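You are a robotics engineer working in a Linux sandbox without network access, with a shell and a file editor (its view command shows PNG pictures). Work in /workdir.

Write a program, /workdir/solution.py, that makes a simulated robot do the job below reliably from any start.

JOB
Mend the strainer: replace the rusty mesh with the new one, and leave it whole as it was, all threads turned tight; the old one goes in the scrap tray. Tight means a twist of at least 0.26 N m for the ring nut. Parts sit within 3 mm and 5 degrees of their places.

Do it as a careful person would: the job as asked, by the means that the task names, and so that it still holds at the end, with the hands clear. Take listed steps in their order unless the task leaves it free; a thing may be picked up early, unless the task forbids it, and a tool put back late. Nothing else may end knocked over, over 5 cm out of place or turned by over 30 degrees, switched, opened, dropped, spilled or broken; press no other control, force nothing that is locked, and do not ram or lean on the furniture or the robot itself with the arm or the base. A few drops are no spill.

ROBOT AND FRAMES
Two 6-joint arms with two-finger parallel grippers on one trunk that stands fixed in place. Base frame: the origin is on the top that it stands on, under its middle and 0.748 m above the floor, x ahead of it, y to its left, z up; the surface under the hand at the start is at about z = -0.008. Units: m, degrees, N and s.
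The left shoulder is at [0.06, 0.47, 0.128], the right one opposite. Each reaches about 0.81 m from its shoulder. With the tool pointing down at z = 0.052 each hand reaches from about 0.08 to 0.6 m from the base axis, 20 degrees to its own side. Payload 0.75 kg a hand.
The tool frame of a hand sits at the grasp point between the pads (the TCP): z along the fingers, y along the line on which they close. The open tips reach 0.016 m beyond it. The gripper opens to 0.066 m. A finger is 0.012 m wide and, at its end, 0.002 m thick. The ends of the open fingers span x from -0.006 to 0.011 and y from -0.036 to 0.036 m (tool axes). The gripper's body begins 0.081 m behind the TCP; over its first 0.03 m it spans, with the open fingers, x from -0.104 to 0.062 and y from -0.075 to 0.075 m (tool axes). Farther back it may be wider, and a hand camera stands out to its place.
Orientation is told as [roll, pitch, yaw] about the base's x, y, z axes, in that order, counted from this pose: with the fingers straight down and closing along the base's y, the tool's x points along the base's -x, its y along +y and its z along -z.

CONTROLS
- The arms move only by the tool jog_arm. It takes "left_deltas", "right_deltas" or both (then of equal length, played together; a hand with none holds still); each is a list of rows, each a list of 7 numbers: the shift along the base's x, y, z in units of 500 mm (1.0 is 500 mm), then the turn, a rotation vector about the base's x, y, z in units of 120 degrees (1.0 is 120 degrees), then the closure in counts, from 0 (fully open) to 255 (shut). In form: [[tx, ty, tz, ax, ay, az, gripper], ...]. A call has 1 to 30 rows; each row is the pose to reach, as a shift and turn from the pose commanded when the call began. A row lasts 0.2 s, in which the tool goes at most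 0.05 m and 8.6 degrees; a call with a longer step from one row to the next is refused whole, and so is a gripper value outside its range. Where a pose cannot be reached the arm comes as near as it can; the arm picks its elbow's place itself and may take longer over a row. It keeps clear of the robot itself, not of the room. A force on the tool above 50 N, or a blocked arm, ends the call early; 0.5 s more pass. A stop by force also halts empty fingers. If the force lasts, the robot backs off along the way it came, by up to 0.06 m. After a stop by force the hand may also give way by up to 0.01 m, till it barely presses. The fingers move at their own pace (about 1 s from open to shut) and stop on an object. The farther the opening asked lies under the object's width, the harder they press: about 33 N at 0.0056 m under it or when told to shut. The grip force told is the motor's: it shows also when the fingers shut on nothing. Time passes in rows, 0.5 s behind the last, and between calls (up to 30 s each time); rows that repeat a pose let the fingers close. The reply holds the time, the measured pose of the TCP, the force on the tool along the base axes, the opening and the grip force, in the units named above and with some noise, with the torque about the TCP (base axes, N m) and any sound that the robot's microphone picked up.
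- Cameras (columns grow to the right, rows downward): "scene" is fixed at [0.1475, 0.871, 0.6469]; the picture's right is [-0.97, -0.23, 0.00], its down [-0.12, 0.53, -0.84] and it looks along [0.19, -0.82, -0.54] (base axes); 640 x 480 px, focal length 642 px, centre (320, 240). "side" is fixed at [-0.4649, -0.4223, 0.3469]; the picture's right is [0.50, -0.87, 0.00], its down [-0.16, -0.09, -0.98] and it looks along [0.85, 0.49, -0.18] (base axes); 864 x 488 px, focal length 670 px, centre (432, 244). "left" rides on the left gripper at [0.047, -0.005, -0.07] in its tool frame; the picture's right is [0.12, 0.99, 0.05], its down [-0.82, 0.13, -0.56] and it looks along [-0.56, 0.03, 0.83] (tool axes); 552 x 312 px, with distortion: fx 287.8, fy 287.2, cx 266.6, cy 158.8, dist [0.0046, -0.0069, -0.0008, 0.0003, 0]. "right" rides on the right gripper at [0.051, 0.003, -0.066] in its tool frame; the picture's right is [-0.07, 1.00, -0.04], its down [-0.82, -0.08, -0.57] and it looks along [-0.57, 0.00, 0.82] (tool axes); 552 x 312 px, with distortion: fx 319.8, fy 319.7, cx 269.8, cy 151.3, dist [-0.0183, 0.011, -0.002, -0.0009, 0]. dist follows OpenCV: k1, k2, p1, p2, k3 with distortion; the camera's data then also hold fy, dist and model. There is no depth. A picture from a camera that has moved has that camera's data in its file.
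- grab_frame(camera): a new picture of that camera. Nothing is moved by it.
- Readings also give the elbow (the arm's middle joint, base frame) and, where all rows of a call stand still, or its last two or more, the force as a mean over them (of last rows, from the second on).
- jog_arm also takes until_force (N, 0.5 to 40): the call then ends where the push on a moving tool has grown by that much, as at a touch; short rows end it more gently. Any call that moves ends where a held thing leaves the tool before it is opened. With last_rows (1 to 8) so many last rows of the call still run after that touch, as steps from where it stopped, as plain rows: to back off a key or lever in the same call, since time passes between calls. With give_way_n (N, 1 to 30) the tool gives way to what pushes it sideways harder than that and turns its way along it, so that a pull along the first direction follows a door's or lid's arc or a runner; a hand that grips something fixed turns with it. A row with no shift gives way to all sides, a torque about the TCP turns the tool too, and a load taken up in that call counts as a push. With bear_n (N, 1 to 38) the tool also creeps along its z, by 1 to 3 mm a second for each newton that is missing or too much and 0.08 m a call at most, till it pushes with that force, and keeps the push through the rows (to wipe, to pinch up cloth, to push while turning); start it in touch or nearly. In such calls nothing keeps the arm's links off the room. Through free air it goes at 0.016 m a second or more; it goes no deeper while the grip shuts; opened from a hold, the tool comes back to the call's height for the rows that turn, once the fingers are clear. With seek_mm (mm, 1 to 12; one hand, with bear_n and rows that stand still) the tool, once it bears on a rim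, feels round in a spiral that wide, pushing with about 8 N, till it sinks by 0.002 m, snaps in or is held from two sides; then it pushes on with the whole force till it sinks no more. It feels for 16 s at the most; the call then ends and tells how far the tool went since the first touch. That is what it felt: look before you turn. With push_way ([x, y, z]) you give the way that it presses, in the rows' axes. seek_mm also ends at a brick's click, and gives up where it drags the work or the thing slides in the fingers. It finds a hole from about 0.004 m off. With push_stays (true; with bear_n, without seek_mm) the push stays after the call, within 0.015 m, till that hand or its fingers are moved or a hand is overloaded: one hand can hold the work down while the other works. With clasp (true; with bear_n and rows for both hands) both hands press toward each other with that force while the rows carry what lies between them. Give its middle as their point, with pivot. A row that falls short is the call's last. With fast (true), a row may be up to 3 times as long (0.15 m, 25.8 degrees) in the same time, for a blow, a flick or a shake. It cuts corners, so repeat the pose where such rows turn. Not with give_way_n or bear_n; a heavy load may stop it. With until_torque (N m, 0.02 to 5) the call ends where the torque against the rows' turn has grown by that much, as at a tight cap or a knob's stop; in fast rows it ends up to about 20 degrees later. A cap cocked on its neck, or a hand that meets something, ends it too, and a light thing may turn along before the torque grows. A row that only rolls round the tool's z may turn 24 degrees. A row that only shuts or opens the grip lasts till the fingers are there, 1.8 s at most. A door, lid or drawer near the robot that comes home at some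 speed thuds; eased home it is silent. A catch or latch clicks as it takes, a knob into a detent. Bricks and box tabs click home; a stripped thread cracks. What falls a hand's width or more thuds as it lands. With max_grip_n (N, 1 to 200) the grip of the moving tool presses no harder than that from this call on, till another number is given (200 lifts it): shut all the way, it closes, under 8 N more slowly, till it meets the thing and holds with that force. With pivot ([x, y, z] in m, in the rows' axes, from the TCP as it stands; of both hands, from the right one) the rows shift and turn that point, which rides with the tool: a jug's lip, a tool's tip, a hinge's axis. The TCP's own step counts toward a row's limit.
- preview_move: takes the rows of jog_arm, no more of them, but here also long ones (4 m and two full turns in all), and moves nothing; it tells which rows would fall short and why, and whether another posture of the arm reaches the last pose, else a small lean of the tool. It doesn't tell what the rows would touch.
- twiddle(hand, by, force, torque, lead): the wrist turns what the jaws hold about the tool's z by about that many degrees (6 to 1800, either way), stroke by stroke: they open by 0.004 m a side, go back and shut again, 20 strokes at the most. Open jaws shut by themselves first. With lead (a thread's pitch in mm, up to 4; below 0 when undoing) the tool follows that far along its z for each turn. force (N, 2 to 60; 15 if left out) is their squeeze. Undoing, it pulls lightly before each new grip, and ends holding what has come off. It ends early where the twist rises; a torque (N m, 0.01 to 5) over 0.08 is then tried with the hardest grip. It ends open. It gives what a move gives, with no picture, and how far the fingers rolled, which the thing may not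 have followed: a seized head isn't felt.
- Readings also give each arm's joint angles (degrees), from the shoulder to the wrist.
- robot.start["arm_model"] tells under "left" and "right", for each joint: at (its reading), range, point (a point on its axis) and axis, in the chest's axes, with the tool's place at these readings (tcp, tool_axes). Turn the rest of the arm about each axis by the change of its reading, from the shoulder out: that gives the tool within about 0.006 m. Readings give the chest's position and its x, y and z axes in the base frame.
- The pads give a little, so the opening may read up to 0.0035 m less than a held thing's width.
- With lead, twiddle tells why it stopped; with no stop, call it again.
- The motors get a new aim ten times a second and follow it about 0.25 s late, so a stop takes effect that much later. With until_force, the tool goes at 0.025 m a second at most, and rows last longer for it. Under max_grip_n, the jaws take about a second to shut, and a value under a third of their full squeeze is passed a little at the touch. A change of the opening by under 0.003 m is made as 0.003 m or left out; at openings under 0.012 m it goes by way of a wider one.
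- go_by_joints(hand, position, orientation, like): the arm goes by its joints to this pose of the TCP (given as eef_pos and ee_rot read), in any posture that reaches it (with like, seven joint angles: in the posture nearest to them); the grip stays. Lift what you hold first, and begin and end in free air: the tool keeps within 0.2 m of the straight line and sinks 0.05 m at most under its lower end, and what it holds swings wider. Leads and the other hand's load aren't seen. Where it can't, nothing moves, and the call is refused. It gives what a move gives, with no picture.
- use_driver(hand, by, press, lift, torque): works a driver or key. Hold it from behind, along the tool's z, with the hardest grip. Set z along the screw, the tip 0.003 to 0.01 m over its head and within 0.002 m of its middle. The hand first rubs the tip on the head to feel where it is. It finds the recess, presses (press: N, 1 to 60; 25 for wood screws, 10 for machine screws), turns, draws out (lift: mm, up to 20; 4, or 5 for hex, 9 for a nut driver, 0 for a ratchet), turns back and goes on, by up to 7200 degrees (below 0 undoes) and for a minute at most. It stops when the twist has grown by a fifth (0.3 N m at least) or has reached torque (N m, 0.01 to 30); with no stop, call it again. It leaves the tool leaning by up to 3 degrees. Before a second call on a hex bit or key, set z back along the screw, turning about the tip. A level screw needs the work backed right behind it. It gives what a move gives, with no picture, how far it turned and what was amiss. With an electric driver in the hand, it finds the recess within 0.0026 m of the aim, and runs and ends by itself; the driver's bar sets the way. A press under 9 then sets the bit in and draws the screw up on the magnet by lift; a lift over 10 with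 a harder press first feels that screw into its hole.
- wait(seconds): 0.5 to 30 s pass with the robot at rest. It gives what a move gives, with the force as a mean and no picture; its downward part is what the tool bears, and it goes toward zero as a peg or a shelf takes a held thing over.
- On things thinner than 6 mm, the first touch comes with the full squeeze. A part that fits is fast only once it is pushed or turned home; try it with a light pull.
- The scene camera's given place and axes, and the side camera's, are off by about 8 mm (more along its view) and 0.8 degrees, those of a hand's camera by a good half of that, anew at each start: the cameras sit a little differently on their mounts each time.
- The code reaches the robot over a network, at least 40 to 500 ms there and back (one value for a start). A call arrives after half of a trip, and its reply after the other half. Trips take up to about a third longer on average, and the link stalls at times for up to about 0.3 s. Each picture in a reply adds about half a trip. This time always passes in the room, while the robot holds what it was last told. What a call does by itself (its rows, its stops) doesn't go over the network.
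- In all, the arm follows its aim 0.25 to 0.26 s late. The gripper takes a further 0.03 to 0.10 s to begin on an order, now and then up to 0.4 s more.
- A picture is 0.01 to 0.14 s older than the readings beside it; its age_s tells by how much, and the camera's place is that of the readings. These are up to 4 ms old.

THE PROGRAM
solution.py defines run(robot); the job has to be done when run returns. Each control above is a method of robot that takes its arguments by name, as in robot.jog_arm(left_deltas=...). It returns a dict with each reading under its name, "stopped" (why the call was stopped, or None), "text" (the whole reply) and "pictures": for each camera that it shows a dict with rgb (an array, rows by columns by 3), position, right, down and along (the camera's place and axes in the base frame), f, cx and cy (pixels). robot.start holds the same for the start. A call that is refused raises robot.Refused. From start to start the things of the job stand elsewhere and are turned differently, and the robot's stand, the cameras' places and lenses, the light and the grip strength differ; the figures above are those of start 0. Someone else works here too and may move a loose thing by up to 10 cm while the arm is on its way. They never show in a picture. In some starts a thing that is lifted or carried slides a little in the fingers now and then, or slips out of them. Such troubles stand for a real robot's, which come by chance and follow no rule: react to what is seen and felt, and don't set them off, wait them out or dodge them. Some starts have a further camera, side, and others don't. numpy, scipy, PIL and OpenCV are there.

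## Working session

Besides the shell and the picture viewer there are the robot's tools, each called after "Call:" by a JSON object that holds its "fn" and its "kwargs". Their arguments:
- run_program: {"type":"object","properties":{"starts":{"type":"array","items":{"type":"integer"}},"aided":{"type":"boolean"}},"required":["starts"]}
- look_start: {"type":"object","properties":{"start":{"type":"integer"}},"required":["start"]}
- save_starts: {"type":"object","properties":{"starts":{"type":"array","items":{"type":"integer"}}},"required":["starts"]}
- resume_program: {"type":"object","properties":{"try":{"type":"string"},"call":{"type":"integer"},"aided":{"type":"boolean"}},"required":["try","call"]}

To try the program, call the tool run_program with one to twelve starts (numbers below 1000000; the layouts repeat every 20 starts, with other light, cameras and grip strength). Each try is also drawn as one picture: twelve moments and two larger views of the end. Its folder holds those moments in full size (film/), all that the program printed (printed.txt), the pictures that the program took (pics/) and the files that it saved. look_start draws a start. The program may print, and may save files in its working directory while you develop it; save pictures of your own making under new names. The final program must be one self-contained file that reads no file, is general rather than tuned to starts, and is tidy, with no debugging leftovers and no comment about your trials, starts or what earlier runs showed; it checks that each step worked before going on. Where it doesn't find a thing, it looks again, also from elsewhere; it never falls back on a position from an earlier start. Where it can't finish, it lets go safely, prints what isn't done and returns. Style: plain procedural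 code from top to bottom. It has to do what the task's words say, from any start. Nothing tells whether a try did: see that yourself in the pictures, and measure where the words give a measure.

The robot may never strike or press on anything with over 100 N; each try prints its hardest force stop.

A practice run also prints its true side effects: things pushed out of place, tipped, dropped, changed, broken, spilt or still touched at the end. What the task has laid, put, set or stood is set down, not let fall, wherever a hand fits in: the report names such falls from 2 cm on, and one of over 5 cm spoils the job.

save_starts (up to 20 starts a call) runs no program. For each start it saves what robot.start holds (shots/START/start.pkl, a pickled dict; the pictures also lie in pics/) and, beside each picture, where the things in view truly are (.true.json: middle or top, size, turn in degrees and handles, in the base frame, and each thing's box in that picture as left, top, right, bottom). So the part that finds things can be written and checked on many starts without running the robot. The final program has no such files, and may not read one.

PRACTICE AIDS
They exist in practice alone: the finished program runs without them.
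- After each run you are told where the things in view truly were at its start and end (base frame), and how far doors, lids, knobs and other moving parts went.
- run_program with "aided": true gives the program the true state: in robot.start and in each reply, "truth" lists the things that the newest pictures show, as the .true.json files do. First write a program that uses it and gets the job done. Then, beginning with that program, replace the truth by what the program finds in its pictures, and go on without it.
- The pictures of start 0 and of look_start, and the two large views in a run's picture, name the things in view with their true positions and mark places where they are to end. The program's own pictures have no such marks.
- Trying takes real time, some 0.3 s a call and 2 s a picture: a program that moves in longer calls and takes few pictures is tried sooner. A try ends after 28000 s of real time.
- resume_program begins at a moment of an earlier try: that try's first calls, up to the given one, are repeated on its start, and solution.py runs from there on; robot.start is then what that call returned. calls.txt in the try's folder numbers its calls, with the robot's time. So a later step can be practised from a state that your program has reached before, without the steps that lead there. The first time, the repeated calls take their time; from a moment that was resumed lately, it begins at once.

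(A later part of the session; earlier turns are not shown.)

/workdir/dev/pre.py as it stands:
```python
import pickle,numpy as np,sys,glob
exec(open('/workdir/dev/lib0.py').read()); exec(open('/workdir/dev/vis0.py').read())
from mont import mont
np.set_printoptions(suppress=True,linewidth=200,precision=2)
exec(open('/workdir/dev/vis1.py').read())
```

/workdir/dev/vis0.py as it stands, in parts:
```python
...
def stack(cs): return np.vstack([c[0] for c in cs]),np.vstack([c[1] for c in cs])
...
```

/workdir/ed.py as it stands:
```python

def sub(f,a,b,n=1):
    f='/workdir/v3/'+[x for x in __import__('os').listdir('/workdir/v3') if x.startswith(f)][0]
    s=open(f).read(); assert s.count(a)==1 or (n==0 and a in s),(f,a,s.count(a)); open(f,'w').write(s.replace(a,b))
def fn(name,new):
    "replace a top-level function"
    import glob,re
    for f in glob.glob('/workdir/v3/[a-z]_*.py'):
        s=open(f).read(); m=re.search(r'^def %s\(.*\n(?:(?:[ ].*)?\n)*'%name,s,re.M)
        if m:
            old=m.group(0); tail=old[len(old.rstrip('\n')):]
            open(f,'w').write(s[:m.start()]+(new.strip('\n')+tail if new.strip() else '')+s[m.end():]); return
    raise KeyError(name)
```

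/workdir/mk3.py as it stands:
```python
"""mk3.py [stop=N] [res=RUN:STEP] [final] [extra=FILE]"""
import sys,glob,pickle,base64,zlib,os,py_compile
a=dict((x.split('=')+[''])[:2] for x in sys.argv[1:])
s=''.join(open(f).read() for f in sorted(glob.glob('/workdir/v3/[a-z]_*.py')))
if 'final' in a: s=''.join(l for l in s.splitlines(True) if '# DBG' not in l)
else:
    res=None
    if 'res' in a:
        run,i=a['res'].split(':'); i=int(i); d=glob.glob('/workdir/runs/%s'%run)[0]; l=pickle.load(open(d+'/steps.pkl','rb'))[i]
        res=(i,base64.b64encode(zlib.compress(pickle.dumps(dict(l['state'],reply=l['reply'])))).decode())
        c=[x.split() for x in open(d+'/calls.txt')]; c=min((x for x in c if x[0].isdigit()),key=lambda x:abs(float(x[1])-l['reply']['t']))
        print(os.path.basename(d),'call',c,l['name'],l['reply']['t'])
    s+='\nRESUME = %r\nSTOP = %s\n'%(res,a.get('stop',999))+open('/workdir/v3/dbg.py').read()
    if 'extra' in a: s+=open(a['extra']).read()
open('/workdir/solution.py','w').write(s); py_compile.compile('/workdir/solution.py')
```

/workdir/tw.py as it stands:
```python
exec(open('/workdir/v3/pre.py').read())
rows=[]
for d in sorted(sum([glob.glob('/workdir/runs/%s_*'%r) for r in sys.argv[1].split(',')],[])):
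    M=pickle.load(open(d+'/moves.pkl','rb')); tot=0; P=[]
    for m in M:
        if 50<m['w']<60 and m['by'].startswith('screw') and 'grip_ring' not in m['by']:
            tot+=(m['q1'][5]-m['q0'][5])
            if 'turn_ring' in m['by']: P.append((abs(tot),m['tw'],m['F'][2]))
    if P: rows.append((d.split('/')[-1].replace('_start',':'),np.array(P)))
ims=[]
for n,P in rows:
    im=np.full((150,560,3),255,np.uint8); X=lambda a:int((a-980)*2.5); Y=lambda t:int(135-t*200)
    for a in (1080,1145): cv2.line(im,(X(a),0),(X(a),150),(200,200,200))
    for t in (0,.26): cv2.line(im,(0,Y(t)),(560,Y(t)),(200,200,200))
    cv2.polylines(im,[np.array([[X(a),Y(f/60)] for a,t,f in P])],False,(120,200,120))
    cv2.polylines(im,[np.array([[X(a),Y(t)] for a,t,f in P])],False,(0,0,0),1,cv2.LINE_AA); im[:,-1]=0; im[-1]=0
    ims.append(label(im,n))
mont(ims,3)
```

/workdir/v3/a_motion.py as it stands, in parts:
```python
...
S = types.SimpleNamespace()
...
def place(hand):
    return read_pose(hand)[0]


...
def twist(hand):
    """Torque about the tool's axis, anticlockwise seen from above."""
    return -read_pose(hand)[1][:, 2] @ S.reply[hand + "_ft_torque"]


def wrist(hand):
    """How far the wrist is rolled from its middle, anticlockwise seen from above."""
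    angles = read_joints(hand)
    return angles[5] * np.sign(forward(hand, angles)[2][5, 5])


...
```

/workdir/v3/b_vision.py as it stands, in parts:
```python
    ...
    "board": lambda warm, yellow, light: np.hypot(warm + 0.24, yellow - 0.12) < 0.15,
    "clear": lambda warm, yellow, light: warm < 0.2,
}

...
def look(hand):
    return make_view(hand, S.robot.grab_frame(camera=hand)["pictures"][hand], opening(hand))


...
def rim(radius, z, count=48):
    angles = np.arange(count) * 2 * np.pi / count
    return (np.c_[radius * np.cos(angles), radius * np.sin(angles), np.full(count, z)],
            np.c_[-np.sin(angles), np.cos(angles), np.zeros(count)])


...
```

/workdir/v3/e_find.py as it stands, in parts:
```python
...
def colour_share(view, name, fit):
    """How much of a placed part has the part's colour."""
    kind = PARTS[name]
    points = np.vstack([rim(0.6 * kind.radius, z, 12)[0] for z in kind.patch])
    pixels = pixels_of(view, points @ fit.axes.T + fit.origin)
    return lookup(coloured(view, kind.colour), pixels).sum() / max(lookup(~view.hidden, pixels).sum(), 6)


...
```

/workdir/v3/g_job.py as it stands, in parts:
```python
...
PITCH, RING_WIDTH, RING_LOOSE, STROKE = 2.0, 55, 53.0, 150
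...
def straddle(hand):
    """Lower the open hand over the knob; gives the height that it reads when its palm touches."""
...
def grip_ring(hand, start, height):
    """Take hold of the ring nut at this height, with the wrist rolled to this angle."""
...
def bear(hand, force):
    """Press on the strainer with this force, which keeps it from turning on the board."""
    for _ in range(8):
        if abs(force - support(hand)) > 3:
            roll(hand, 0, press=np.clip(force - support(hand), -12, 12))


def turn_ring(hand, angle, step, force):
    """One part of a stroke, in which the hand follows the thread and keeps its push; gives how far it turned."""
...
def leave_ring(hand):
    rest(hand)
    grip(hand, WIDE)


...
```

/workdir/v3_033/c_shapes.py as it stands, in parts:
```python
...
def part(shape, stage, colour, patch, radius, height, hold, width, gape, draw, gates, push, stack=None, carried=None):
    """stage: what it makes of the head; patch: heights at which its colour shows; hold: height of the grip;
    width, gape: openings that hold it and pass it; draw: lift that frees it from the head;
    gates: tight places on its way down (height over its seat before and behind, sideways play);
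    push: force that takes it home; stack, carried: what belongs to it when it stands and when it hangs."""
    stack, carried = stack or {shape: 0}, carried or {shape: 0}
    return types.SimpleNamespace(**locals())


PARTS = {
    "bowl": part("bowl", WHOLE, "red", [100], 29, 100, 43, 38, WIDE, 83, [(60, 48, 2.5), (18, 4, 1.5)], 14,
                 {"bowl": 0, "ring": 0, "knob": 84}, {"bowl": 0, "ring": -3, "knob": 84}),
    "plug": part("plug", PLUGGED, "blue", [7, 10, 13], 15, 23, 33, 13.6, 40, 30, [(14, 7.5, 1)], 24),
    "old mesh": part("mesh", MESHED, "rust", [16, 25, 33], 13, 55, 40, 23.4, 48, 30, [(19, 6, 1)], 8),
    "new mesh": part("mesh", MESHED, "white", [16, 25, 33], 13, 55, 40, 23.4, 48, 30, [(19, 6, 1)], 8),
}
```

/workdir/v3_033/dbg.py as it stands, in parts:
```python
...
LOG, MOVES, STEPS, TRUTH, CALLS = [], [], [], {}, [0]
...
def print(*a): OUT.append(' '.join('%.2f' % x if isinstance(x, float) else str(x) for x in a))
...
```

View /tmp/m.png

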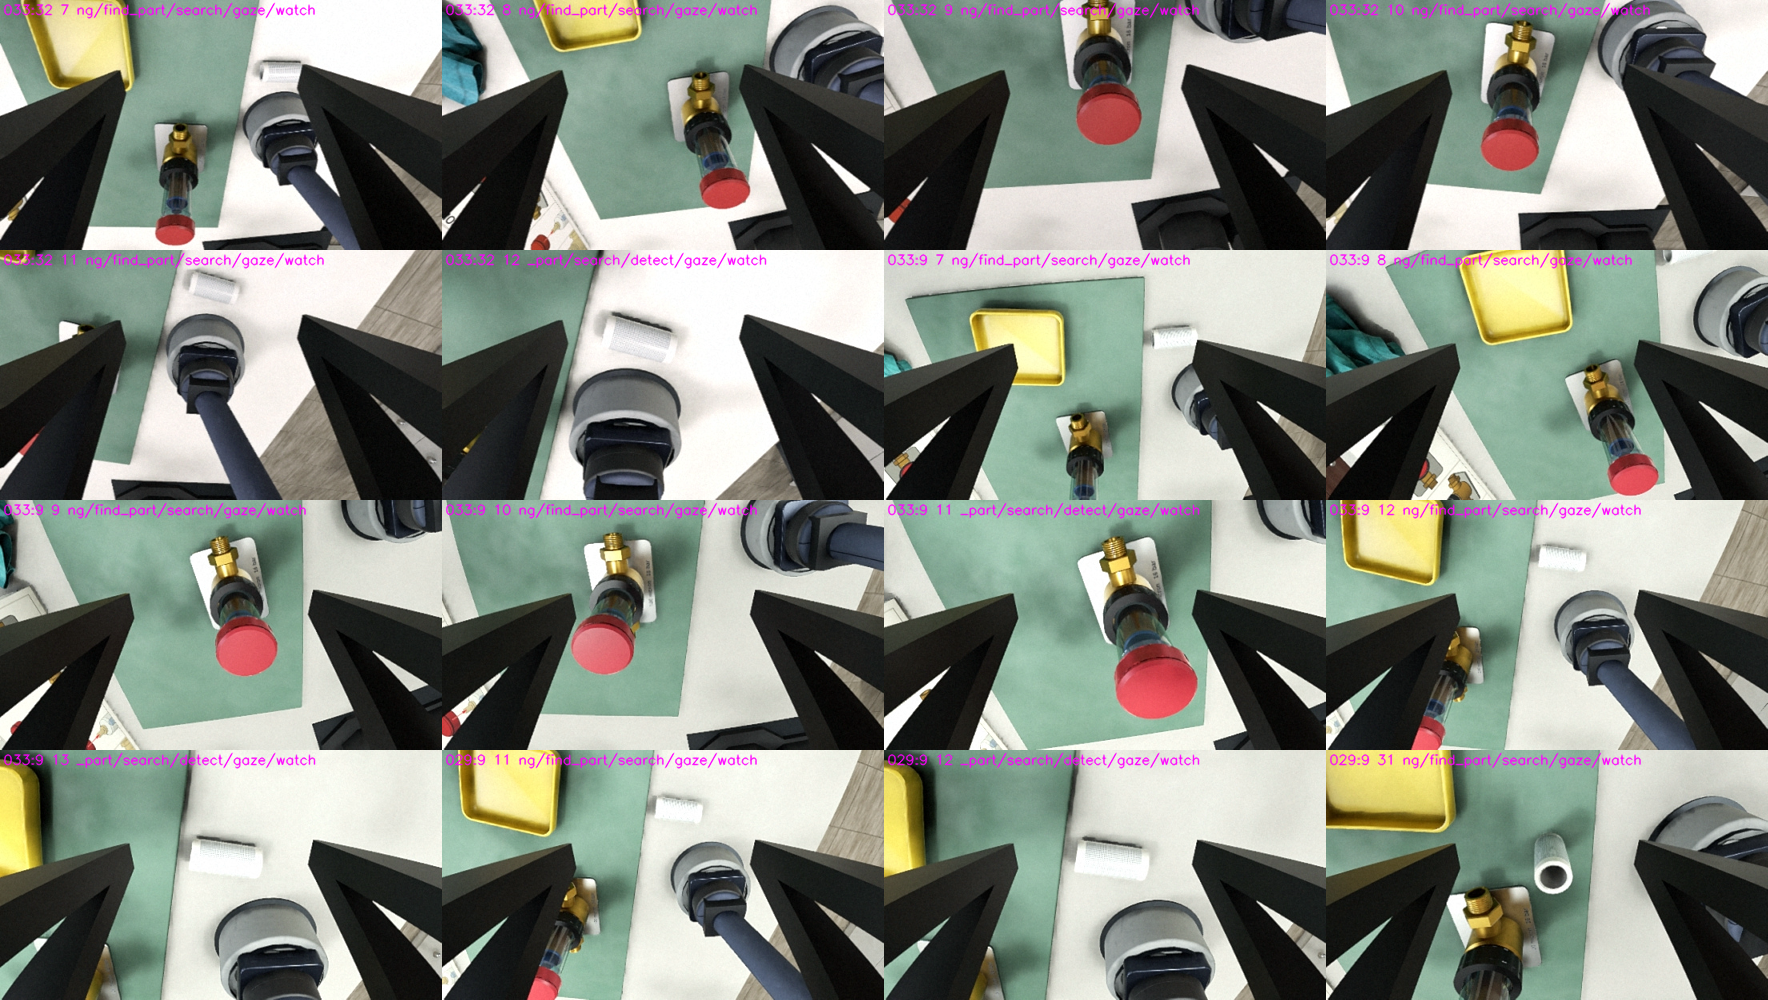

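```bash
cd /workdir && for f in xp/tight1.py xp/tight2.py xp/fine.py rr.py rg.py tr.py; do echo "== $f"; cat $f; done; cat runs/030_start10/out.txt | tail -60; cat runs/031_start10/out.txt | tail -80
```

```text
== xp/tight1.py

_screw = screw
def tr(tag):
    look(HAND[0]); g=lambda n: TRUTH[n]
    print(tag, 'ring', g('ring nut')['yaw']-g('strainer head')['yaw'], 'bowl', g('strainer bowl')['yaw']-g('strainer head')['yaw'], 'head', g('strainer head')['yaw'], g('ring nut')['foot_top_z'], g('ring nut')['centre'], g('strainer bowl')['foot_top_z'], g('strainer bowl')['centre'], g('drain knob')['foot_top_z'])
HAND=[None]
def screw(hand):
    HAND[0]=hand
    _screw(hand)
    tr('after')
    zs=[]
    for w in (66, 60):
        for a in (150, 75, 0, -75, -150):
            grip(hand, 66)
            glide(hand, np.r_[place(hand)[:2], floor(hand)+87], posture(yaw_of(tool_axes(hand))))
            roll(hand, a - wrist(hand))
            R = posture(yaw_of(tool_axes(hand)))
            sight_head(watch(hand), (3, 3, 1.5, 0.5, 0.5, 6))
            hover(hand, 81, R, 0.7)
            grip(hand, w)
            feel(hand, S.head[hand] + 70 * UP, R, 5, 1.5)
            print('palm', w, a, place(hand) - S.head[hand], place(hand)[2], support(hand))
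            zs.append(place(hand)[2])
    grip(hand, 66)
    tr('felt')
    grip_ring(hand, 150, zs[0] + 4.5)
    print('z', place(hand)[2]-zs[0])
    bear_down(hand, 7)
    for i in range(40):
        roll(hand, -3, 3); print(wrist(hand), twist(hand), support(hand), place(hand)[2]-zs[0], opening(hand))
        if twist(hand) > 0.35: break
    leave_ring(hand)
    tr('end')
== xp/tight2.py

def tr(tag):
    look(HAND[0]); g=lambda n: TRUTH[n]
    print(tag, 'ring', g('ring nut')['yaw']-g('strainer head')['yaw'], 'bowl', g('strainer bowl')['yaw']-g('strainer head')['yaw'], 'head', g('strainer head')['yaw'], g('ring nut')['centre'])
HAND=[None]
def screw(hand):
    HAND[0]=hand
    S.reply = S.robot.wait(seconds=0.5)
    S.aim = {h: forward(h, read_joints(h) + SAG)[:2] for h in HANDS}
    S.stack = stack_of("ring", "bowl", "knob")
    palm = straddle(hand)
    for h in (3.5, 4.5, 5.5, 6.5, 7.5):
        try: grip_ring(hand, 150, palm + h)
        except Trouble as t: print(t); continue
        print('z', h, place(hand)[2]-palm, opening(hand))
        bear_down(hand, 15)
        for i in range(6):
            roll(hand, -1, 1); print(wrist(hand), twist(hand), support(hand), place(hand)[2]-palm, opening(hand), lead(hand)[5])
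            if twist(hand) > 0.5: break
        for i in range(3):
            nudge(hand, rows=4); print('  rest', wrist(hand), twist(hand), support(hand), place(hand)[2]-palm, opening(hand), lead(hand)[5])
        leave_ring(hand)
        tr('end')
== xp/fine.py

def _run(robot):
    begin(robot); h='left'; rg=np.random.default_rng(1)
    glide('right',[210,-330,240],DOWN)
    for k in range(8):
        p=np.array([330,140+(k%2)*40,100+k*8.])+rg.normal(size=3)*3 if k%4 else np.array([260,20,220.]); R=posture(rg.uniform(-90,0))
        S.held[h]=types.SimpleNamespace(origin=np.array([0,0,40.]),axes=DOWN,stack={'mesh':0})
        glide(h,np.r_[place(h)[:2],230],R); glide(h,np.r_[p[:2],230],R); n=len(MOVES); settle(h,p,R,.5); print('settle',len(MOVES)-n,miss(h,p,R),*['%.1f'%norm((m['foot']-p)[:2]) for m in MOVES[n:]])
        n=len(MOVES); st=2 if k<5 else 5; feel(h,p-(20 if k<5 else 45)*UP,R,8,st); print('  feel',st,*['%.1f/%.0f'%(norm((m['foot']-p)[:2]),p[2]-m['p'][2]) for m in MOVES[n:]])
        p=place(h); roll(h,120-wrist(h)); a=place(h)-p; roll(h,-240); print('  roll',a,place(h)-p); roll(h,120)
== rr.py
exec(open('/workdir/v3/pre.py').read())
for r in sys.argv[1:]:
    L=load(r); M=load(r,'moves'); print('==',r)
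    tot=0; prev=0; last=None
    for j,l in enumerate(L):
        for m in M[prev:l['move']]:
            if m['w']<60 and m['w']>50 and 'grip_ring' not in m['by']: tot+=(m['q1'][5]-m['q0'][5])
        prev=l['move']
        T={t['name']:t for t in l['truth'] or []}
        if 'ring nut' in T and 'strainer head' in T:
            x=(round(tot),T['ring nut']['yaw']-T['strainer head']['yaw'],T['strainer bowl']['yaw']-T['strainer head']['yaw'] if 'strainer bowl' in T else None,round(1000*(T['ring nut']['centre'][2]-T['strainer head']['centre'][2])))
            if ('screw' in l['tag'] or 'lift_off' in l['tag']) and (last is None or x[0]!=last[0] or abs(x[1]-last[1])>3): print('L%d'%j,x,end=' '); last=x
    for m in M[prev:]:
        if m['w']<60 and m['w']>50 and 'grip_ring' not in m['by']: tot+=(m['q1'][5]-m['q0'][5])
    print('end',round(tot))
== rg.py
"""rg.py RUN:START ... : screw strokes"""
exec(open('/workdir/v3/pre.py').read())
for r in sys.argv[1:]:
    M=[m for m in load(r,'moves') if m['by'].startswith('screw')]; tot=0; strokes=[[]]
    for m in M:
        if 'turn_ring' in m['by']: tot+=abs(m['q1'][5]-m['q0'][5]); strokes[-1].append(m)
        elif 'grip_ring' in m['by'] and strokes[-1]: strokes.append([])
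    strokes=[s for s in strokes if s]
    if strokes: print(r,'total %.0f'%tot,'strokes',*['%.0f(T%.2f-%.2f F%.0f-%.0f)'%(abs(s[-1]['q1'][5]-s[0]['q0'][5]),min(m['tw'] for m in s),max(m['tw'] for m in s),min(m['F'][2] for m in s),max(m['F'][2] for m in s)) for s in strokes],'\n   end',*['%.0f:%.2f/%.0f'%(m['q1'][5],m['tw'],m['F'][2]) for m in sum(strokes,[])[-14:]])
== tr.py
"""tr.py RUN:START m0 m1 : moves and looks"""
exec(open('/workdir/v3/pre.py').read())
L=load(sys.argv[1]); M=load(sys.argv[1],'moves'); a,b=int(sys.argv[2]),int(sys.argv[3]); names=sys.argv[4].split(',') if len(sys.argv)>4 else []
f1=lambda v:','.join('%.1f'%x for x in v); f0=lambda v:','.join('%.0f'%x for x in v)
last=None
for i in range(a,min(b,len(M)+1)):
    for j,l in enumerate(L):
        if l['move']==i:
            best={}
            for f in l['fits']:
                k=tuple(f['stack'])
                if k not in best or f['score']>best[k]['score']: best[k]=f
            print('\n  L%d'%j,*['%s %.2f d%s a%s;'%(k[0],f['score'],f1(f['origin']-f['guess']),f1(f['axes'][:2,2]*57)) for k,f in best.items()],*['T:%s %s z%.0f y%.0f t%d'%(t['name'][-4:],f0(np.array(t['centre'][:2])*1000),t['foot_top_z'][0]*1000,t['yaw'],t['tilt']) for t in l['truth'] or [] if any(n in t['name'] for n in names)],end=''); last=None
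    if i==len(M): break
    m=M[i]; h=m['head'] if m['head'] is not None else 0; by='/'.join(m['by'].split('/')[-3:])
    if by==last and ('creep' in by): print(' | %s/%.0f'%(f1((m['p'] if m['foot'] is None else m['foot'])-h),m['F'][2]),m['heard'] or '',end='')
    elif by==last and 'turn_ring' in by: print(' | %.0f %.1f F%.0f T%.2f'%(m['q1'][5],(m['p']-h)[2],m['F'][2],m['tw']),m['heard'] or '',end='')
    else: print('\n%d'%i,m['hand'][0],by,f1(m['p']-h),'y%.0f'%yaw_of(m['R']),'F',f0(m['F']),'w%.1f'%m['w'],'' if m['foot'] is None else 'foot '+f1(m['foot']-h),m['heard'] or '',m['stopped'] or '',end='')
    last=by
print()
#8 screw left t 639.50 L 0 M 0
palm [ 0.6 -1.5 77.3]
tight 0.26 0.06 0.42 1.30 7.70
tight 0.27 0.06 0.40 0.80 19.50
tight 0.31 0.06 0.38 1.20 18.20
tight 0.33 0.06 0.36 1.20 17.20
tight 0.36 0.06 0.34 1.20 14.00
tight 0.62 0.06 0.32 1.00 14.50
after ring 72.00 bowl 13.00 head -96.00 [0.045, 0.064] [0.221, 0.073, 0.054] [0.048, 0.143] [0.221, 0.073, 0.096] [0.131, 0.147]
palm 66 150 [ 0.1 -0.  77.3] 75.80 5.40
palm 66 75 [ 0.3 -0.1 76.7] 75.60 6.30
palm 66 0 [ 0.  -1.1 77. ] 75.50 7.90
palm 66 -75 [-0.6 -0.6 76.4] 75.60 7.50
palm 66 -150 [ 0.3 -0.6 76.8] 75.70 14.30
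palm 60 150 [ 1.5 -1.7 77. ] 75.60 11.60
palm 60 75 [ 1.3 -0.6 76.6] 75.50 13.00
palm 60 0 [ 0.4 -1.5 76.8] 75.40 8.40
palm 60 -75 [-0.1 -0.8 76.5] 75.60 8.60
palm 60 -150 [ 0.4 -0.3 77. ] 75.80 14.50
felt ring 72.00 bowl 13.00 head -96.00 [0.045, 0.064] [0.221, 0.073, 0.054] [0.048, 0.143] [0.222, 0.073, 0.096] [0.131, 0.147]
z 4.40
148.26 0.47 7.10 4.00 54.10
end ring 72.00 bowl 13.00 head -96.00 [0.045, 0.064] [0.221, 0.073, 0.054] [0.048, 0.143] [0.222, 0.073, 0.096] [0.131, 0.147]
#8 screw left t 639.50 L 0 M 0
palm [ 1.1 -0.2 76.7]
z 3.50 2.30 54.10
149.93 0.07 11.80 2.20 54.10 -0.57
149.78 0.24 12.20 2.20 54.10 -1.42
149.60 0.49 11.80 2.20 54.10 -2.25
148.91 0.57 10.90 2.20 54.10 -2.55
  rest 148.70 0.59 9.90 2.00 54.10 -2.34
  rest 148.58 0.56 8.20 2.00 54.10 -2.22
  rest 148.35 0.50 7.50 2.00 54.10 -2.00
end ring 72.00 bowl 13.00 head -97.00 [0.222, 0.072, 0.054]
z 4.50 4.70 54.10
148.99 0.05 15.60 4.20 54.10 -0.28
148.84 0.32 16.10 4.20 54.10 -1.13
148.42 0.41 12.50 4.10 54.10 -1.71
147.57 0.51 15.20 3.90 54.10 -1.87
  rest 147.36 0.42 14.60 3.90 54.10 -1.65
  rest 147.34 0.42 14.70 3.90 54.10 -1.63
  rest 147.18 0.36 14.20 3.90 54.10 -1.47
end ring 72.00 bowl 13.00 head -98.00 [0.222, 0.073, 0.054]
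z 5.50 4.30 54.20
149.29 0.05 19.00 3.90 54.20 -0.00
149.23 0.16 19.60 3.90 54.20 -0.94
148.73 0.39 19.30 3.80 54.20 -1.44
148.63 0.61 14.90 4.10 54.20 -2.34
  rest 148.53 0.62 15.40 4.10 54.10 -2.24
  rest 148.51 0.63 15.70 4.10 54.10 -2.22
  rest 148.39 0.56 14.50 4.10 54.10 -2.10
end ring 72.00 bowl 13.00 head -99.00 [0.222, 0.073, 0.054]
z 6.50 3.90 54.40
149.17 0.25 13.70 3.60 54.40 -0.75
149.06 0.44 9.60 3.60 54.40 -1.65
148.35 0.47 9.60 3.60 54.20 -1.94
147.15 0.53 3.70 3.80 54.20 -1.74
  rest 146.83 0.43 2.90 3.80 54.20 -1.42
  rest 146.72 0.37 1.90 3.80 54.20 -1.31
  rest 146.61 0.43 1.80 3.80 54.20 -1.20
end ring 72.00 bowl 15.00 head -101.00 [0.223, 0.072, 0.054]
the fingers miss the ring nut
   !! 1273.20 left take_turn/withdraw/travel/glide None pop
```

```bash
cd /workdir && python3 tw.py 029,033,034
```

```text
(no output)
```

View /tmp/m.png

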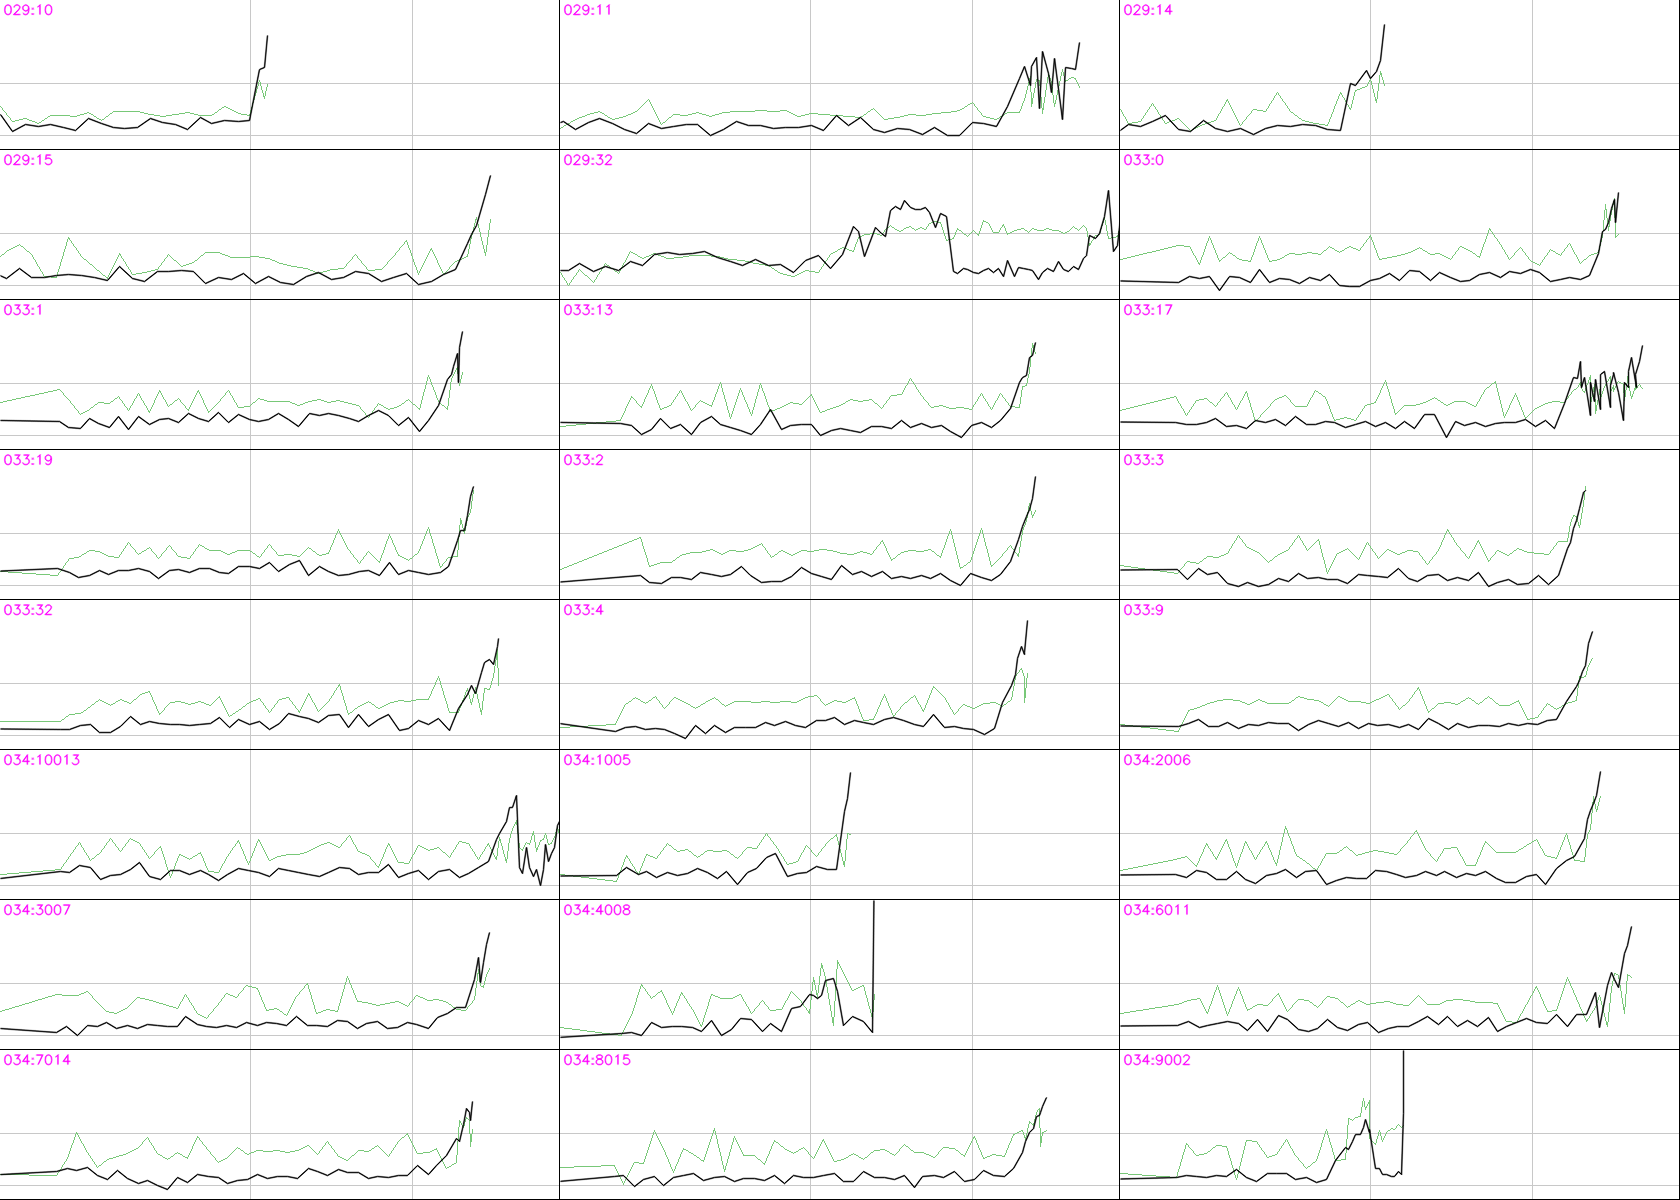

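```bash
cd /workdir && python3 - <<'E'
from ed import *
sub('c_','patch: heights at which its colour shows','patch: circles (radius, height) on which its colour shows')
sub('c_','"red", [100],','"red", [(17, 100)],')
sub('c_','"blue", [7, 10, 13],','"blue", [(9, 7), (9, 13)],')
sub('c_','"rust", [16, 25, 33],','"rust", [(8, 16), (8, 33)],')
sub('c_','"white", [16, 25, 33],','"white", [(8, 25), (10.6, 54)],')
sub('e_','rim(0.6 * kind.radius, z, 12)[0] for z in kind.patch','rim(radius, z, 12)[0] for radius, z in kind.patch')
sub('b_','    "clear": lambda warm, yellow, light: warm < 0.2,\n','')
E
cat > xp/seat1.py <<'E'

def tr(tag):
    look(S.worker); g=lambda n: TRUTH[n]; h=g('strainer head')
    print(tag, 'ring', g('ring nut')['yaw']-h['yaw'], 'bowl', g('strainer bowl')['yaw']-h['yaw'], 'head', h['yaw'], *[np.round((np.r_[g(n)['centre'],g(n)['foot_top_z']]-np.r_[h['centre'],h['foot_top_z'][0],h['foot_top_z'][0]])*1000) for n in ('ring nut','strainer bowl')])
POS=[0]
def spin(hand, palm, by, fine):
    "turn by so many degrees; fine steps where |POS|<fine"
    sg=np.sign(by); goal=POS[0]+by; rec=[]
    while (goal-POS[0])*sg>3:
        S.stack['ring']=min(53,46.8+max(POS[0],0)/180)
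        grip_ring(hand, -sg*STROKE, palm+3.3+0.5*(S.stack['ring']-46.8))
        bear(hand, 10)
        while (goal-POS[0])*sg>3 and wrist(hand)*sg<STROKE:
            near=POS[0]<fine
            st=(1.5 if abs(twist(hand))>.17 else 3) if near else min(40,abs(goal-POS[0]))
            POS[0]+=turn_ring(hand, sg*st, 15, 15 if near else 8)
            if near: rec.append('%.0f:%.2f'%(POS[0],twist(hand)))
            if sg<0 and twist(hand)>.48 or place(hand)[2]<palm+1: 
                if twist(hand)>.48: goal=POS[0]
                break
        leave_ring(hand)
    print(by,*rec); tr('pos %.0f'%POS[0])
def open_up():
    hand=S.worker; palm=straddle(hand); tr('start')
    spin(hand,palm,-150,200)
    spin(hand,palm,90,200)
    spin(hand,palm,-250,200)
    spin(hand,palm,500,20)
    spin(hand,palm,-700,70)
    spin(hand,palm,1400,20)
    POS[0]=1080
    spin(hand,palm,-1300,70)
    raise SystemError
E
python3 mk3.py extra=xp/seat1.py
```

```text
(no output)
```

Call:
{"fn": "run_program", "kwargs": {"starts": [0,3,4], "aided": true}}

```text
start 0: the program ran to its end; ended at 861 s after 660 calls; force stops 0; side effects: wf knob is still touched; picture: runs/036_start0/film.png
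truly, at the start (base frame, m): new mesh middle [0.179, -0.057, 0.028], turned 170.0 degrees; swirl plug middle [0.251, 0.028, 0.104], turned -91.0 degrees; strainer bowl middle [0.251, 0.028, 0.098], turned -91.0 degrees; ring nut middle [0.251, 0.028, 0.057], turned -91.0 degrees; drain knob middle [0.251, 0.028, 0.142], turned -91.0 degrees; rusty mesh middle [0.251, 0.028, 0.074], turned -91.0 degrees; scrap top [0.351, -0.157, 0.004], turned 83.0 degrees; strainer head middle [0.251, 0.028, 0.03], turned -91.0 degrees; strainer board middle [0.312, 0.033, -0.004], turned -95.0 degrees; scrap tray middle [0.351, -0.157, 0.011], turned 83.0 degrees; teal t-shirt middle [0.581, -0.168, 0.024], its own corners (two of the hem, then the upper outer ends) [[0.66, -0.171, -0.006], [0.587, -0.172, -0.006], [0.541, -0.065, -0.007], [0.628, -0.249, -0.007]], the middle of its top edge [0.499, -0.137, -0.003], 20% lying open; strainer leaflet middle [0.627, 0.222, 0.125], turned -100.0 degrees
truly, at the end (base frame, m): new mesh middle [0.178, -0.055, 0.028], turned 170.0 degrees; swirl plug middle [0.248, 0.04, 0.104], turned -95.0 degrees; strainer bowl middle [0.248, 0.04, 0.098], turned -94.0 degrees; ring nut middle [0.248, 0.04, 0.057], turned 177.0 degrees; drain knob middle [0.248, 0.04, 0.142], turned -94.0 degrees; rusty mesh middle [0.248, 0.04, 0.074], turned -95.0 degrees; scrap top [0.35, -0.155, 0.004], turned 83.0 degrees; strainer head middle [0.248, 0.04, 0.03], turned -95.0 degrees; strainer board middle [0.312, 0.035, -0.004], turned -96.0 degrees; scrap tray middle [0.35, -0.155, 0.011], turned 83.0 degrees; teal t-shirt middle [0.581, -0.168, 0.024], its own corners (two of the hem, then the upper outer ends) [[0.66, -0.171, -0.006], [0.587,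 -0.172, -0.006], [0.541, -0.065, -0.007], [0.628, -0.249, -0.007]], the middle of its top edge [0.499, -0.137, -0.003], 20% lying open; folded teal t-shirt middle [0.517, -0.446, 0.028], turned 85.0 degrees; folded teal t-shirt middle [0.516, -0.441, 0.006], turned 84.0 degrees; strainer leaflet middle [0.627, 0.222, 0.125], turned -100.0 degrees; linen tray middle [0.517, -0.443, -0.002], turned 85.0 degrees
END Traceback (most recent call last):
  File "solution.py", line 1708, in run
    try: _run(robot)
         ~~~~^^^^^^^
  File "solution.py", line 1650, in run
    if stuck or not attempt(step, *arguments):
                    ~~~~~~~^^^^^^^^^^^^^^^^^^
  File "solution.py", line 1698, in attempt
   steps 2 t 860.5 L 63 M 597

start 3: the program ran to its end; ended at 616 s after 493 calls; force stops 0; side effects: none; picture: runs/036_start3/film.png
truly, at the start (base frame, m): new mesh middle [0.17, 0.067, 0.029], turned 51.0 degrees; swirl plug middle [0.259, 0.061, 0.105], turned -91.0 degrees; strainer bowl middle [0.259, 0.061, 0.099], turned -91.0 degrees; ring nut middle [0.259, 0.061, 0.057], turned -91.0 degrees; drain knob middle [0.259, 0.061, 0.142], turned -91.0 degrees; rusty mesh middle [0.259, 0.061, 0.075], turned -91.0 degrees; scrap top [0.374, -0.094, 0.005], turned -16.0 degrees; strainer head middle [0.259, 0.061, 0.031], turned -91.0 degrees; scrap tray middle [0.374, -0.094, 0.012], turned -16.0 degrees; strainer board middle [0.316, 0.061, -0.003], turned -85.0 degrees; strainer leaflet middle [0.59, 0.322, 0.126], turned -78.0 degrees; teal t-shirt middle [0.617, -0.088, 0.025], its own corners (two of the hem, then the upper outer ends) [[0.696, -0.076, -0.006], [0.625, -0.091, -0.006], [0.56, 0.006, -0.006], [0.679,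 -0.16, -0.006]], the middle of its top edge [0.532, -0.072, -0.002], 20% lying open
truly, at the end (base frame, m): new mesh middle [0.17, 0.072, 0.029], turned 51.0 degrees; swirl plug middle [0.259, 0.088, 0.105], turned -90.0 degrees; strainer bowl middle [0.258, 0.087, 0.099], turned -90.0 degrees; ring nut middle [0.258, 0.087, 0.057], turned -144.0 degrees; drain knob middle [0.258, 0.087, 0.142], turned -90.0 degrees; rusty mesh middle [0.259, 0.088, 0.075], turned -90.0 degrees; scrap top [0.373, -0.089, 0.005], turned -16.0 degrees; strainer head middle [0.258, 0.087, 0.031], turned -90.0 degrees; strainer board middle [0.316, 0.066, -0.003], turned -85.0 degrees; scrap tray middle [0.373, -0.089, 0.012], turned -16.0 degrees; strainer leaflet middle [0.59, 0.322, 0.126], turned -78.0 degrees; teal t-shirt middle [0.617, -0.088, 0.025], its own corners (two of the hem, then the upper outer ends) [[0.696, -0.076, -0.006], [0.625, -0.091, -0.006], [0.56, 0.006, -0.006], [0.679, -0.16, -0.006]], the middle of its top edge [0.532, -0.072, -0.002], 20% lying open
END Traceback (most recent call last):
  File "solution.py", line 1708, in run
    try: _run(robot)
         ~~~~^^^^^^^
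  File "solution.py", line 1650, in run
    if stuck or not attempt(step, *arguments):
                    ~~~~~~~^^^^^^^^^^^^^^^^^^
  File "solution.py", line 1698, in attempt
   steps 2 t 615.9 L 55 M 438

start 4: the program ran to its end; ended at 1293 s after 952 calls; force stops 0; side effects: none; picture: runs/036_start4/film.png
truly, at the start (base frame, m): new mesh middle [0.171, -0.18, 0.028], turned -144.0 degrees; swirl plug middle [0.239, 0.008, 0.104], turned -105.0 degrees; strainer bowl middle [0.239, 0.008, 0.098], turned -105.0 degrees; ring nut middle [0.239, 0.008, 0.057], turned -105.0 degrees; drain knob middle [0.239, 0.008, 0.141], turned -105.0 degrees; rusty mesh middle [0.239, 0.008, 0.074], turned -105.0 degrees; scrap top [0.287, -0.153, 0.004], turned 2.0 degrees; strainer head middle [0.239, 0.008, 0.03], turned -105.0 degrees; scrap tray middle [0.287, -0.153, 0.011], turned 2.0 degrees; strainer board middle [0.302, 0.014, -0.004], turned -96.0 degrees; teal t-shirt middle [0.568, -0.19, 0.024], its own corners (two of the hem, then the upper outer ends) [[0.647, -0.194, -0.006], [0.575, -0.194, -0.007], [0.53, -0.087, -0.007], [0.614, -0.272, -0.007]], the middle of its top edge [0.487, -0.158, -0.003], 20% lying open; strainer leaflet middle [0.616, 0.18, 0.125], turned -93.0 degrees; folded teal t-shirt middle [0.501, -0.468, 0.027], turned 85.0 degrees; folded teal t-shirt middle [0.5, -0.462, 0.006], turned 83.0 degrees; linen tray middle [0.501, -0.465, -0.002], turned 84.0 degrees
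truly, at the end (base frame, m): new mesh middle [0.169, -0.179, 0.028], turned -144.0 degrees; swirl plug middle [0.222, -0.024, 0.104], turned -139.0 degrees; strainer bowl middle [0.222, -0.025, 0.098], turned 168.0 degrees; ring nut middle [0.222, -0.025, 0.056], turned 135.0 degrees; drain knob middle [0.222, -0.025, 0.141], turned 167.0 degrees; rusty mesh middle [0.222, -0.024, 0.074], turned -139.0 degrees; scrap top [0.285, -0.152, 0.004], turned 2.0 degrees; strainer head middle [0.222, -0.025, 0.03], turned -139.0 degrees; strainer board middle [0.3, 0.015, -0.004], turned -96.0 degrees; scrap tray middle [0.285, -0.152, 0.011], turned 2.0 degrees; teal t-shirt middle [0.568, -0.19, 0.024], its own corners (two of the hem, then the upper outer ends) [[0.647, -0.194, -0.006], [0.575, -0.194, -0.007], [0.53, -0.087, -0.007], [0.614, -0.272, -0.007]], the middle of its top edge [0.487, -0.158, -0.003], 20% lying open; folded teal t-shirt middle [0.501, -0.468, 0.027], turned 85.0 degrees; folded teal t-shirt middle [0.5, -0.462, 0.006], turned 83.0 degrees; linen tray middle [0.501, -0.465, -0.002], turned 84.0 degrees; strainer leaflet middle [0.616, 0.18, 0.125], turned -93.0 degrees
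Trouble: the fingers slipped off the ring nut.
END Traceback (most recent call last):
  File "solution.py", line 1708, in run
    try: _run(robot)
         ~~~~^^^^^^^
  File "solution.py", line 1650, in run
    if stuck or not attempt(step, *arguments):
                    ~~~~~~~^^^^^^^^^^^^^^^^^^
  File "solution.py", line 1698, in attempt
   steps 2 t 1292.0 L 92 M 859
```

```bash
cd /workdir && for s in 0 3 4; do echo "=== $s"; grep -v '^grip\|^skew\|^  \|^END' runs/036_start$s/out.txt | sed 's/:0\./:./g; s/:-0\./:-./g' | cut -c1-900; done
```

```text
=== 0
#0 survey t 0.00 L 0 M 0
#1 open_up t 35.40 L 9 M 12
palm [ 0.3 -0.5 76.2]
start ring 0.00 bowl 0.00 head -91.00 [ 0.  0. 27. 47. 66.] [  0.  -1.  68.  50. 146.]
-150 -1:.37 -3:.32 -5:.19 -6:.26 -8:.26 -9:.40 -10:.35 -12:.32 -13:.35 -15:.21 -17:.26 -18:.35 -18:.58
pos -18 ring 0.00 bowl 0.00 head -92.00 [ 0.  0. 27. 47. 66.] [  0.   0.  68.  50. 145.]
90 -17:-.32 -15:-.35 -14:-.32 -12:-.29 -10:-.07 -7:-.01 -4:-.03 -1:-.07 2:-.02 5:-.14 8:-.07 11:-.06 14:-.07 17:-.03 20:.01 23:-.06 26:-.05 29:-.04 32:-.02 35:-.07 38:-.08 41:-.07 44:-.05 47:-.05 50:-.07 53:-.03 56:-.06 59:-.07 62:-.07 65:-.04 68:-.06 71:-.05
pos 71 ring 89.00 bowl 0.00 head -92.00 [ 0.  0. 27. 48. 67.] [  0.   0.  68.  50. 145.]
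-250 68:.03 66:.05 63:.05 60:.05 57:.06 54:.03 51:.03 48:.05 45:.08 42:-.00 39:.02 36:.01 33:.05 29:.04 26:.03 24:.01 21:.08 18:.01 15:.03 12:.08 8:.05 6:.10 3:.15 -1:.04 -3:.04 -6:.03 -10:.04 -13:.04 -14:.31 -16:.29 -17:.26 -19:.30 -20:.46 -22:.38 -24:.29 -24:.61
pos -24 ring 0.00 bowl 0.00 head -92.00 [ 0.  0. 27. 47. 66.] [  0.  -1.  68.  50. 145.]
500 -22:-.32 -21:-.33 -19:-.32 -18:-.30 -16:-.07 -12:-.04 -9:-.04 -7:-.05 -4:-.05 -1:-.14 2:-.08 5:-.11 8:-.03 12:-.04 15:-.03 17:-.06 21:-.03
pos 476 ring 140.00 bowl 0.00 head -92.00 [ 0.  0. 30. 50. 69.] [  0.   0.  68.  50. 145.]
-700 34:.03 31:.06 28:.06 25:.06 22:.00 19:.03 16:-.01 13:-.01 10:.02 7:.03 4:.02 1:.03 -2:.14 -5:.02 -8:.02 -11:.05 -14:.02 -17:-.00 -19:.27 -21:.33 -22:.34 -24:.31 -24:.43 -27:.18 -29:.27 -29:.60
pos -29 ring 0.00 bowl 0.00 head -93.00 [ 0.  0. 27. 47. 66.] [  0.   0.  68.  50. 145.]
1400 -28:-.32 -26:-.31 -25:-.32 -23:-.35 -20:-.04 -17:-.06 -15:-.01 -11:-.04 -8:-.06 -5:-.10 -3:-.11 1:-.05 4:-.05 7:-.06 9:-.06 13:-.03 16:-.04 19:-.07 21:-.07
pos 1371 ring -42.00 bowl 1.00 head -95.00 [ 0.  0. 33. 53. 72.] [  0.   0.  68.  50. 145.]
-1300 40:.04 37:.02 34:.02 31:.06 28:.02 25:.00 22:.03 19:.06 16:.08 13:.04 10:.03 7:.04 4:.05 0:.05 -3:.05 -5:.04 -8:.03 -11:.04 -14:.03 -18:.01 -20:.04 -24:.05 -27:.03 -29:.03 -33:.05 -36:.02 -39:.05 -42:.05 -44:.29 -44:.62
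pos -44 ring 272.00 bowl 1.00 head -95.00 [ 0.  0. 27. 47. 66.] [  0.   0.  68.  50. 145.]
SystemError

=== 3
#0 survey t 0.00 L 0 M 0
#1 open_up t 37.80 L 9 M 12
palm [ 0.5 -1.1 76.5]
start ring 1.00 bowl 1.00 head -91.00 [ 0.  0. 26. 47. 66.] [  0.   0.  68.  50. 145.]
-150 -0:.62
pos -0 ring 0.00 bowl 0.00 head -90.00 [ 0.  0. 26. 47. 66.] [  0.  -1.  68.  50. 145.]
90 1:-.23 3:-.28 4:-.24 6:-.27 8:-.06 11:-.05 14:-.07 17:-.04 20:-.05 23:-.10 26:-.09 29:-.02 32:-.06 35:-.06 38:-.02 41:-.03 44:-.04 47:-.08 50:-.02 54:-.04 56:-.04 59:-.09 63:-.03 65:-.07 68:-.08 71:-.02 74:-.04 77:-.02 80:-.01 83:-.04 86:-.09 89:-.05
pos 89 ring 89.00 bowl 0.00 head -90.00 [ 0.  0. 27. 47. 66.] [  0.   0.  68.  50. 145.]
-250 87:.03 83:.01 80:.04 77:.06 75:.07 71:.08 68:.04 66:.03 62:.03 59:.05 57:.05 53:.04 50:.07 47:.07 44:.05 41:.08 38:.05 35:.03 32:.08 29:.06 27:.08 24:.10 21:.08 18:.09 14:.01 11:.04 8:.03 6:.05 3:.29 2:.26 0:.23 -1:.30 -1:.56
pos -1 ring 0.00 bowl 0.00 head -90.00 [ 0.  0. 26. 47. 66.] [  0.   0.  68.  50. 145.]
500 0:-.27 2:-.24 3:-.30 5:-.27 7:-.05 10:-.07 13:-.10 15:-.06 19:-.08 22:-.11
pos 499 ring 139.00 bowl 0.00 head -89.00 [ 0.  0. 29. 50. 69.] [  0.   0.  68.  50. 145.]
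-700 56:.05 54:.05 51:.06 47:.07 44:.04 41:.03 38:.01 35:.01 33:.03 30:.05 26:.03 24:.08 21:.07 17:.02 14:.04 11:.04 9:.04 6:.18 4:.22 3:.28 2:.23 0:.26 -1:.27 -3:.30 -3:.59
pos -3 ring 0.00 bowl 0.00 head -91.00 [ 0.  0. 26. 47. 66.] [  0.   0.  68.  50. 145.]
1400 -1:-.25 0:-.28 2:-.25 3:-.27 5:-.25 7:-.01 10:-.07 13:-.09 16:-.03 18:-.14 22:-.10
pos 1397 ring -32.00 bowl 0.00 head -88.00 [ 0.  1. 32. 53. 72.] [  0.   0.  68.  50. 145.]
-1300 40:.01 37:.07 34:.08 30:.07 27:.03 24:.06 22:.04 19:.05 16:.06 13:.05 9:.02 7:.08 4:.09 1:.14 -2:.18 -4:.18 -5:.16 -8:.21 -10:.01 -13:.03 -16:.05 -19:.03 -22:-.01 -25:.01 -25:.70
pos -25 ring -54.00 bowl 0.00 head -90.00 [ 0.  0. 26. 47. 66.] [  0.   0.  68.  50. 145.]
SystemError

=== 4
#0 survey t 0.00 L 0 M 0
#1 open_up t 50.10 L 11 M 14
palm [ 0.5 -1.1 76.8]
start ring 0.00 bowl 0.00 head -105.00 [ 0.  0. 27. 47. 66.] [  0.   0.  68.  50. 145.]
-150 -0:.79
pos -0 ring 0.00 bowl 0.00 head -105.00 [ 0.  0. 27. 47. 66.] [  0.   0.  68.  50. 145.]
90 1:-.13 3:-.29 3:-.38 5:-.34 7:-.32 8:-.38 9:-.38 11:-.39 13:-.36 14:-.37 17:-.09 20:-.13 23:-.12 26:-.05 28:-.21 30:-.16 33:-.15 36:-.08 38:-.10 41:-.05 44:-.07 47:-.07 51:-.09 54:-.05 57:-.09 60:-.09 62:-.08 66:-.09 68:-.06 72:-.07 75:-.07 77:-.07 81:-.08 83:-.10 87:-.07
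pos 87 ring 79.00 bowl 0.00 head -105.00 [ 0.  0. 27. 47. 66.] [  0.   0.  68.  50. 145.]
-250 84:.05 81:.08 78:.08 75:.04 72:.04 69:.03 66:.05 63:.03 60:.04 57:.08 54:.07 51:.04 48:.04 45:.05 42:.04 39:.03 36:.05 34:.09 31:.12 27:.06 24:.06 21:.04 18:.04 16:.34 15:.39 13:.33 12:.35 11:.33 9:.32 8:.48
pos 8 ring 0.00 bowl 0.00 head -105.00 [ 0.  0. 27. 47. 66.] [  0.   0.  68.  50. 145.]
Trouble: the fingers slipped off the ring nut.
palm [ 0.1 -0.3 76.5]
start ring -64.00 bowl -50.00 head -109.00 [ 0.  0. 28. 49. 68.] [  0.   0.  68.  50. 145.]
-150
pos 181 ring 144.00 bowl -51.00 head -108.00 [ 0.  0. 27. 48. 67.] [  0.   0.  68.  50. 145.]
90 183:-.12 186:-.09 190:-.09 192:-.09 196:-.08 199:-.08 202:-.09
pos 272 ring 231.00 bowl -50.00 head -108.00 [ 0.  0. 28. 48. 67.] [  0.   0.  68.  50. 145.]
-250 189:.04 186:.04 183:.04 180:.02 177:.05 174:.02 171:.02 168:.05 165:.00 162:.02 159:.07 156:.04 153:.03 150:.05 147:.04 144:.05 141:.08 138:.06 135:.03 132:.05 129:.05 126:.02 123:.03 120:.08 117:.02 114:.05 111:.06 108:.10 105:.07 102:.10 99:.06 96:.12 93:.01 89:.02 87:.06 83:.02 80:.02 78:.05 75:.03 72:.00 69:.04 66:.04 63:.04 60:.02 57:.00 53:.06 51:.02 47:.02 45:.07 41:-.00 39:.05 36:.04 33:.03 30:-.03 27:.04 24:.04
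pos 24 ring -18.00 bowl -50.00 head -108.00 [ 0.  0. 26. 47. 66.] [  0.   1.  68.  50. 145.]
500
pos 524 ring 130.00 bowl -50.00 head -108.00 [ 0.  0. 29. 50. 69.] [  0.   1.  68.  50. 145.]
-700 41:.09 39:.04 36:.05 33:.10 30:.06 27:.09 24:.03 21:.07 18:.06 15:.07 12:.04 8:.06 6:.02 3:.03 -0:.04 -3:.06 -6:.06 -9:.03 -12:.04 -15:.05 -18:.03 -21:.02 -24:.01 -27:.01 -30:.01 -33:.02 -36:.03 -39:.09 -42:.19 -43:.21 -45:.24 -46:.28 -47:.29 -49:.29 -50:.28 -52:.29 -53:.43 -55:.27 -57:.17 -59:.41 -60:.46 -62:.21 -64:.27 -65:.25 -66:.35 -67:.51
pos -67 ring 276.00 bowl -50.00 head -106.00 [ 0.  0. 26. 47. 66.] [  0.   1.  68.  50. 145.]
1400 -66:-.43 -64:-.35 -62:-.41 -61:-.33 -60:-.38 -59:-.48 -57:-.42 -55:-.31 -54:-.28 -52:-.23 -50:-.25 -48:-.14 -45:-.09 -42:-.09 -39:-.10 -36:-.11 -33:-.11 -30:-.12 -27:-.11 -24:-.12 -21:-.08 -18:-.10 -15:-.12 -12:-.12 -9:-.13 -6:-.10 -3:-.14 -0:-.09 3:-.09 6:-.11 9:-.11 12:-.08 15:-.12 18:-.06 20:-.12
pos 1333 ring 54.00 bowl -53.00 head -99.00 [ 0.  0. 31. 51. 70.] [  0.   0.  68.  50. 145.]
-1300
pos 123 ring 274.00 bowl 307.00 head -139.00 [ 0.  0. 26. 47. 66.] [  0.   0.  68.  50. 145.]
SystemError
```

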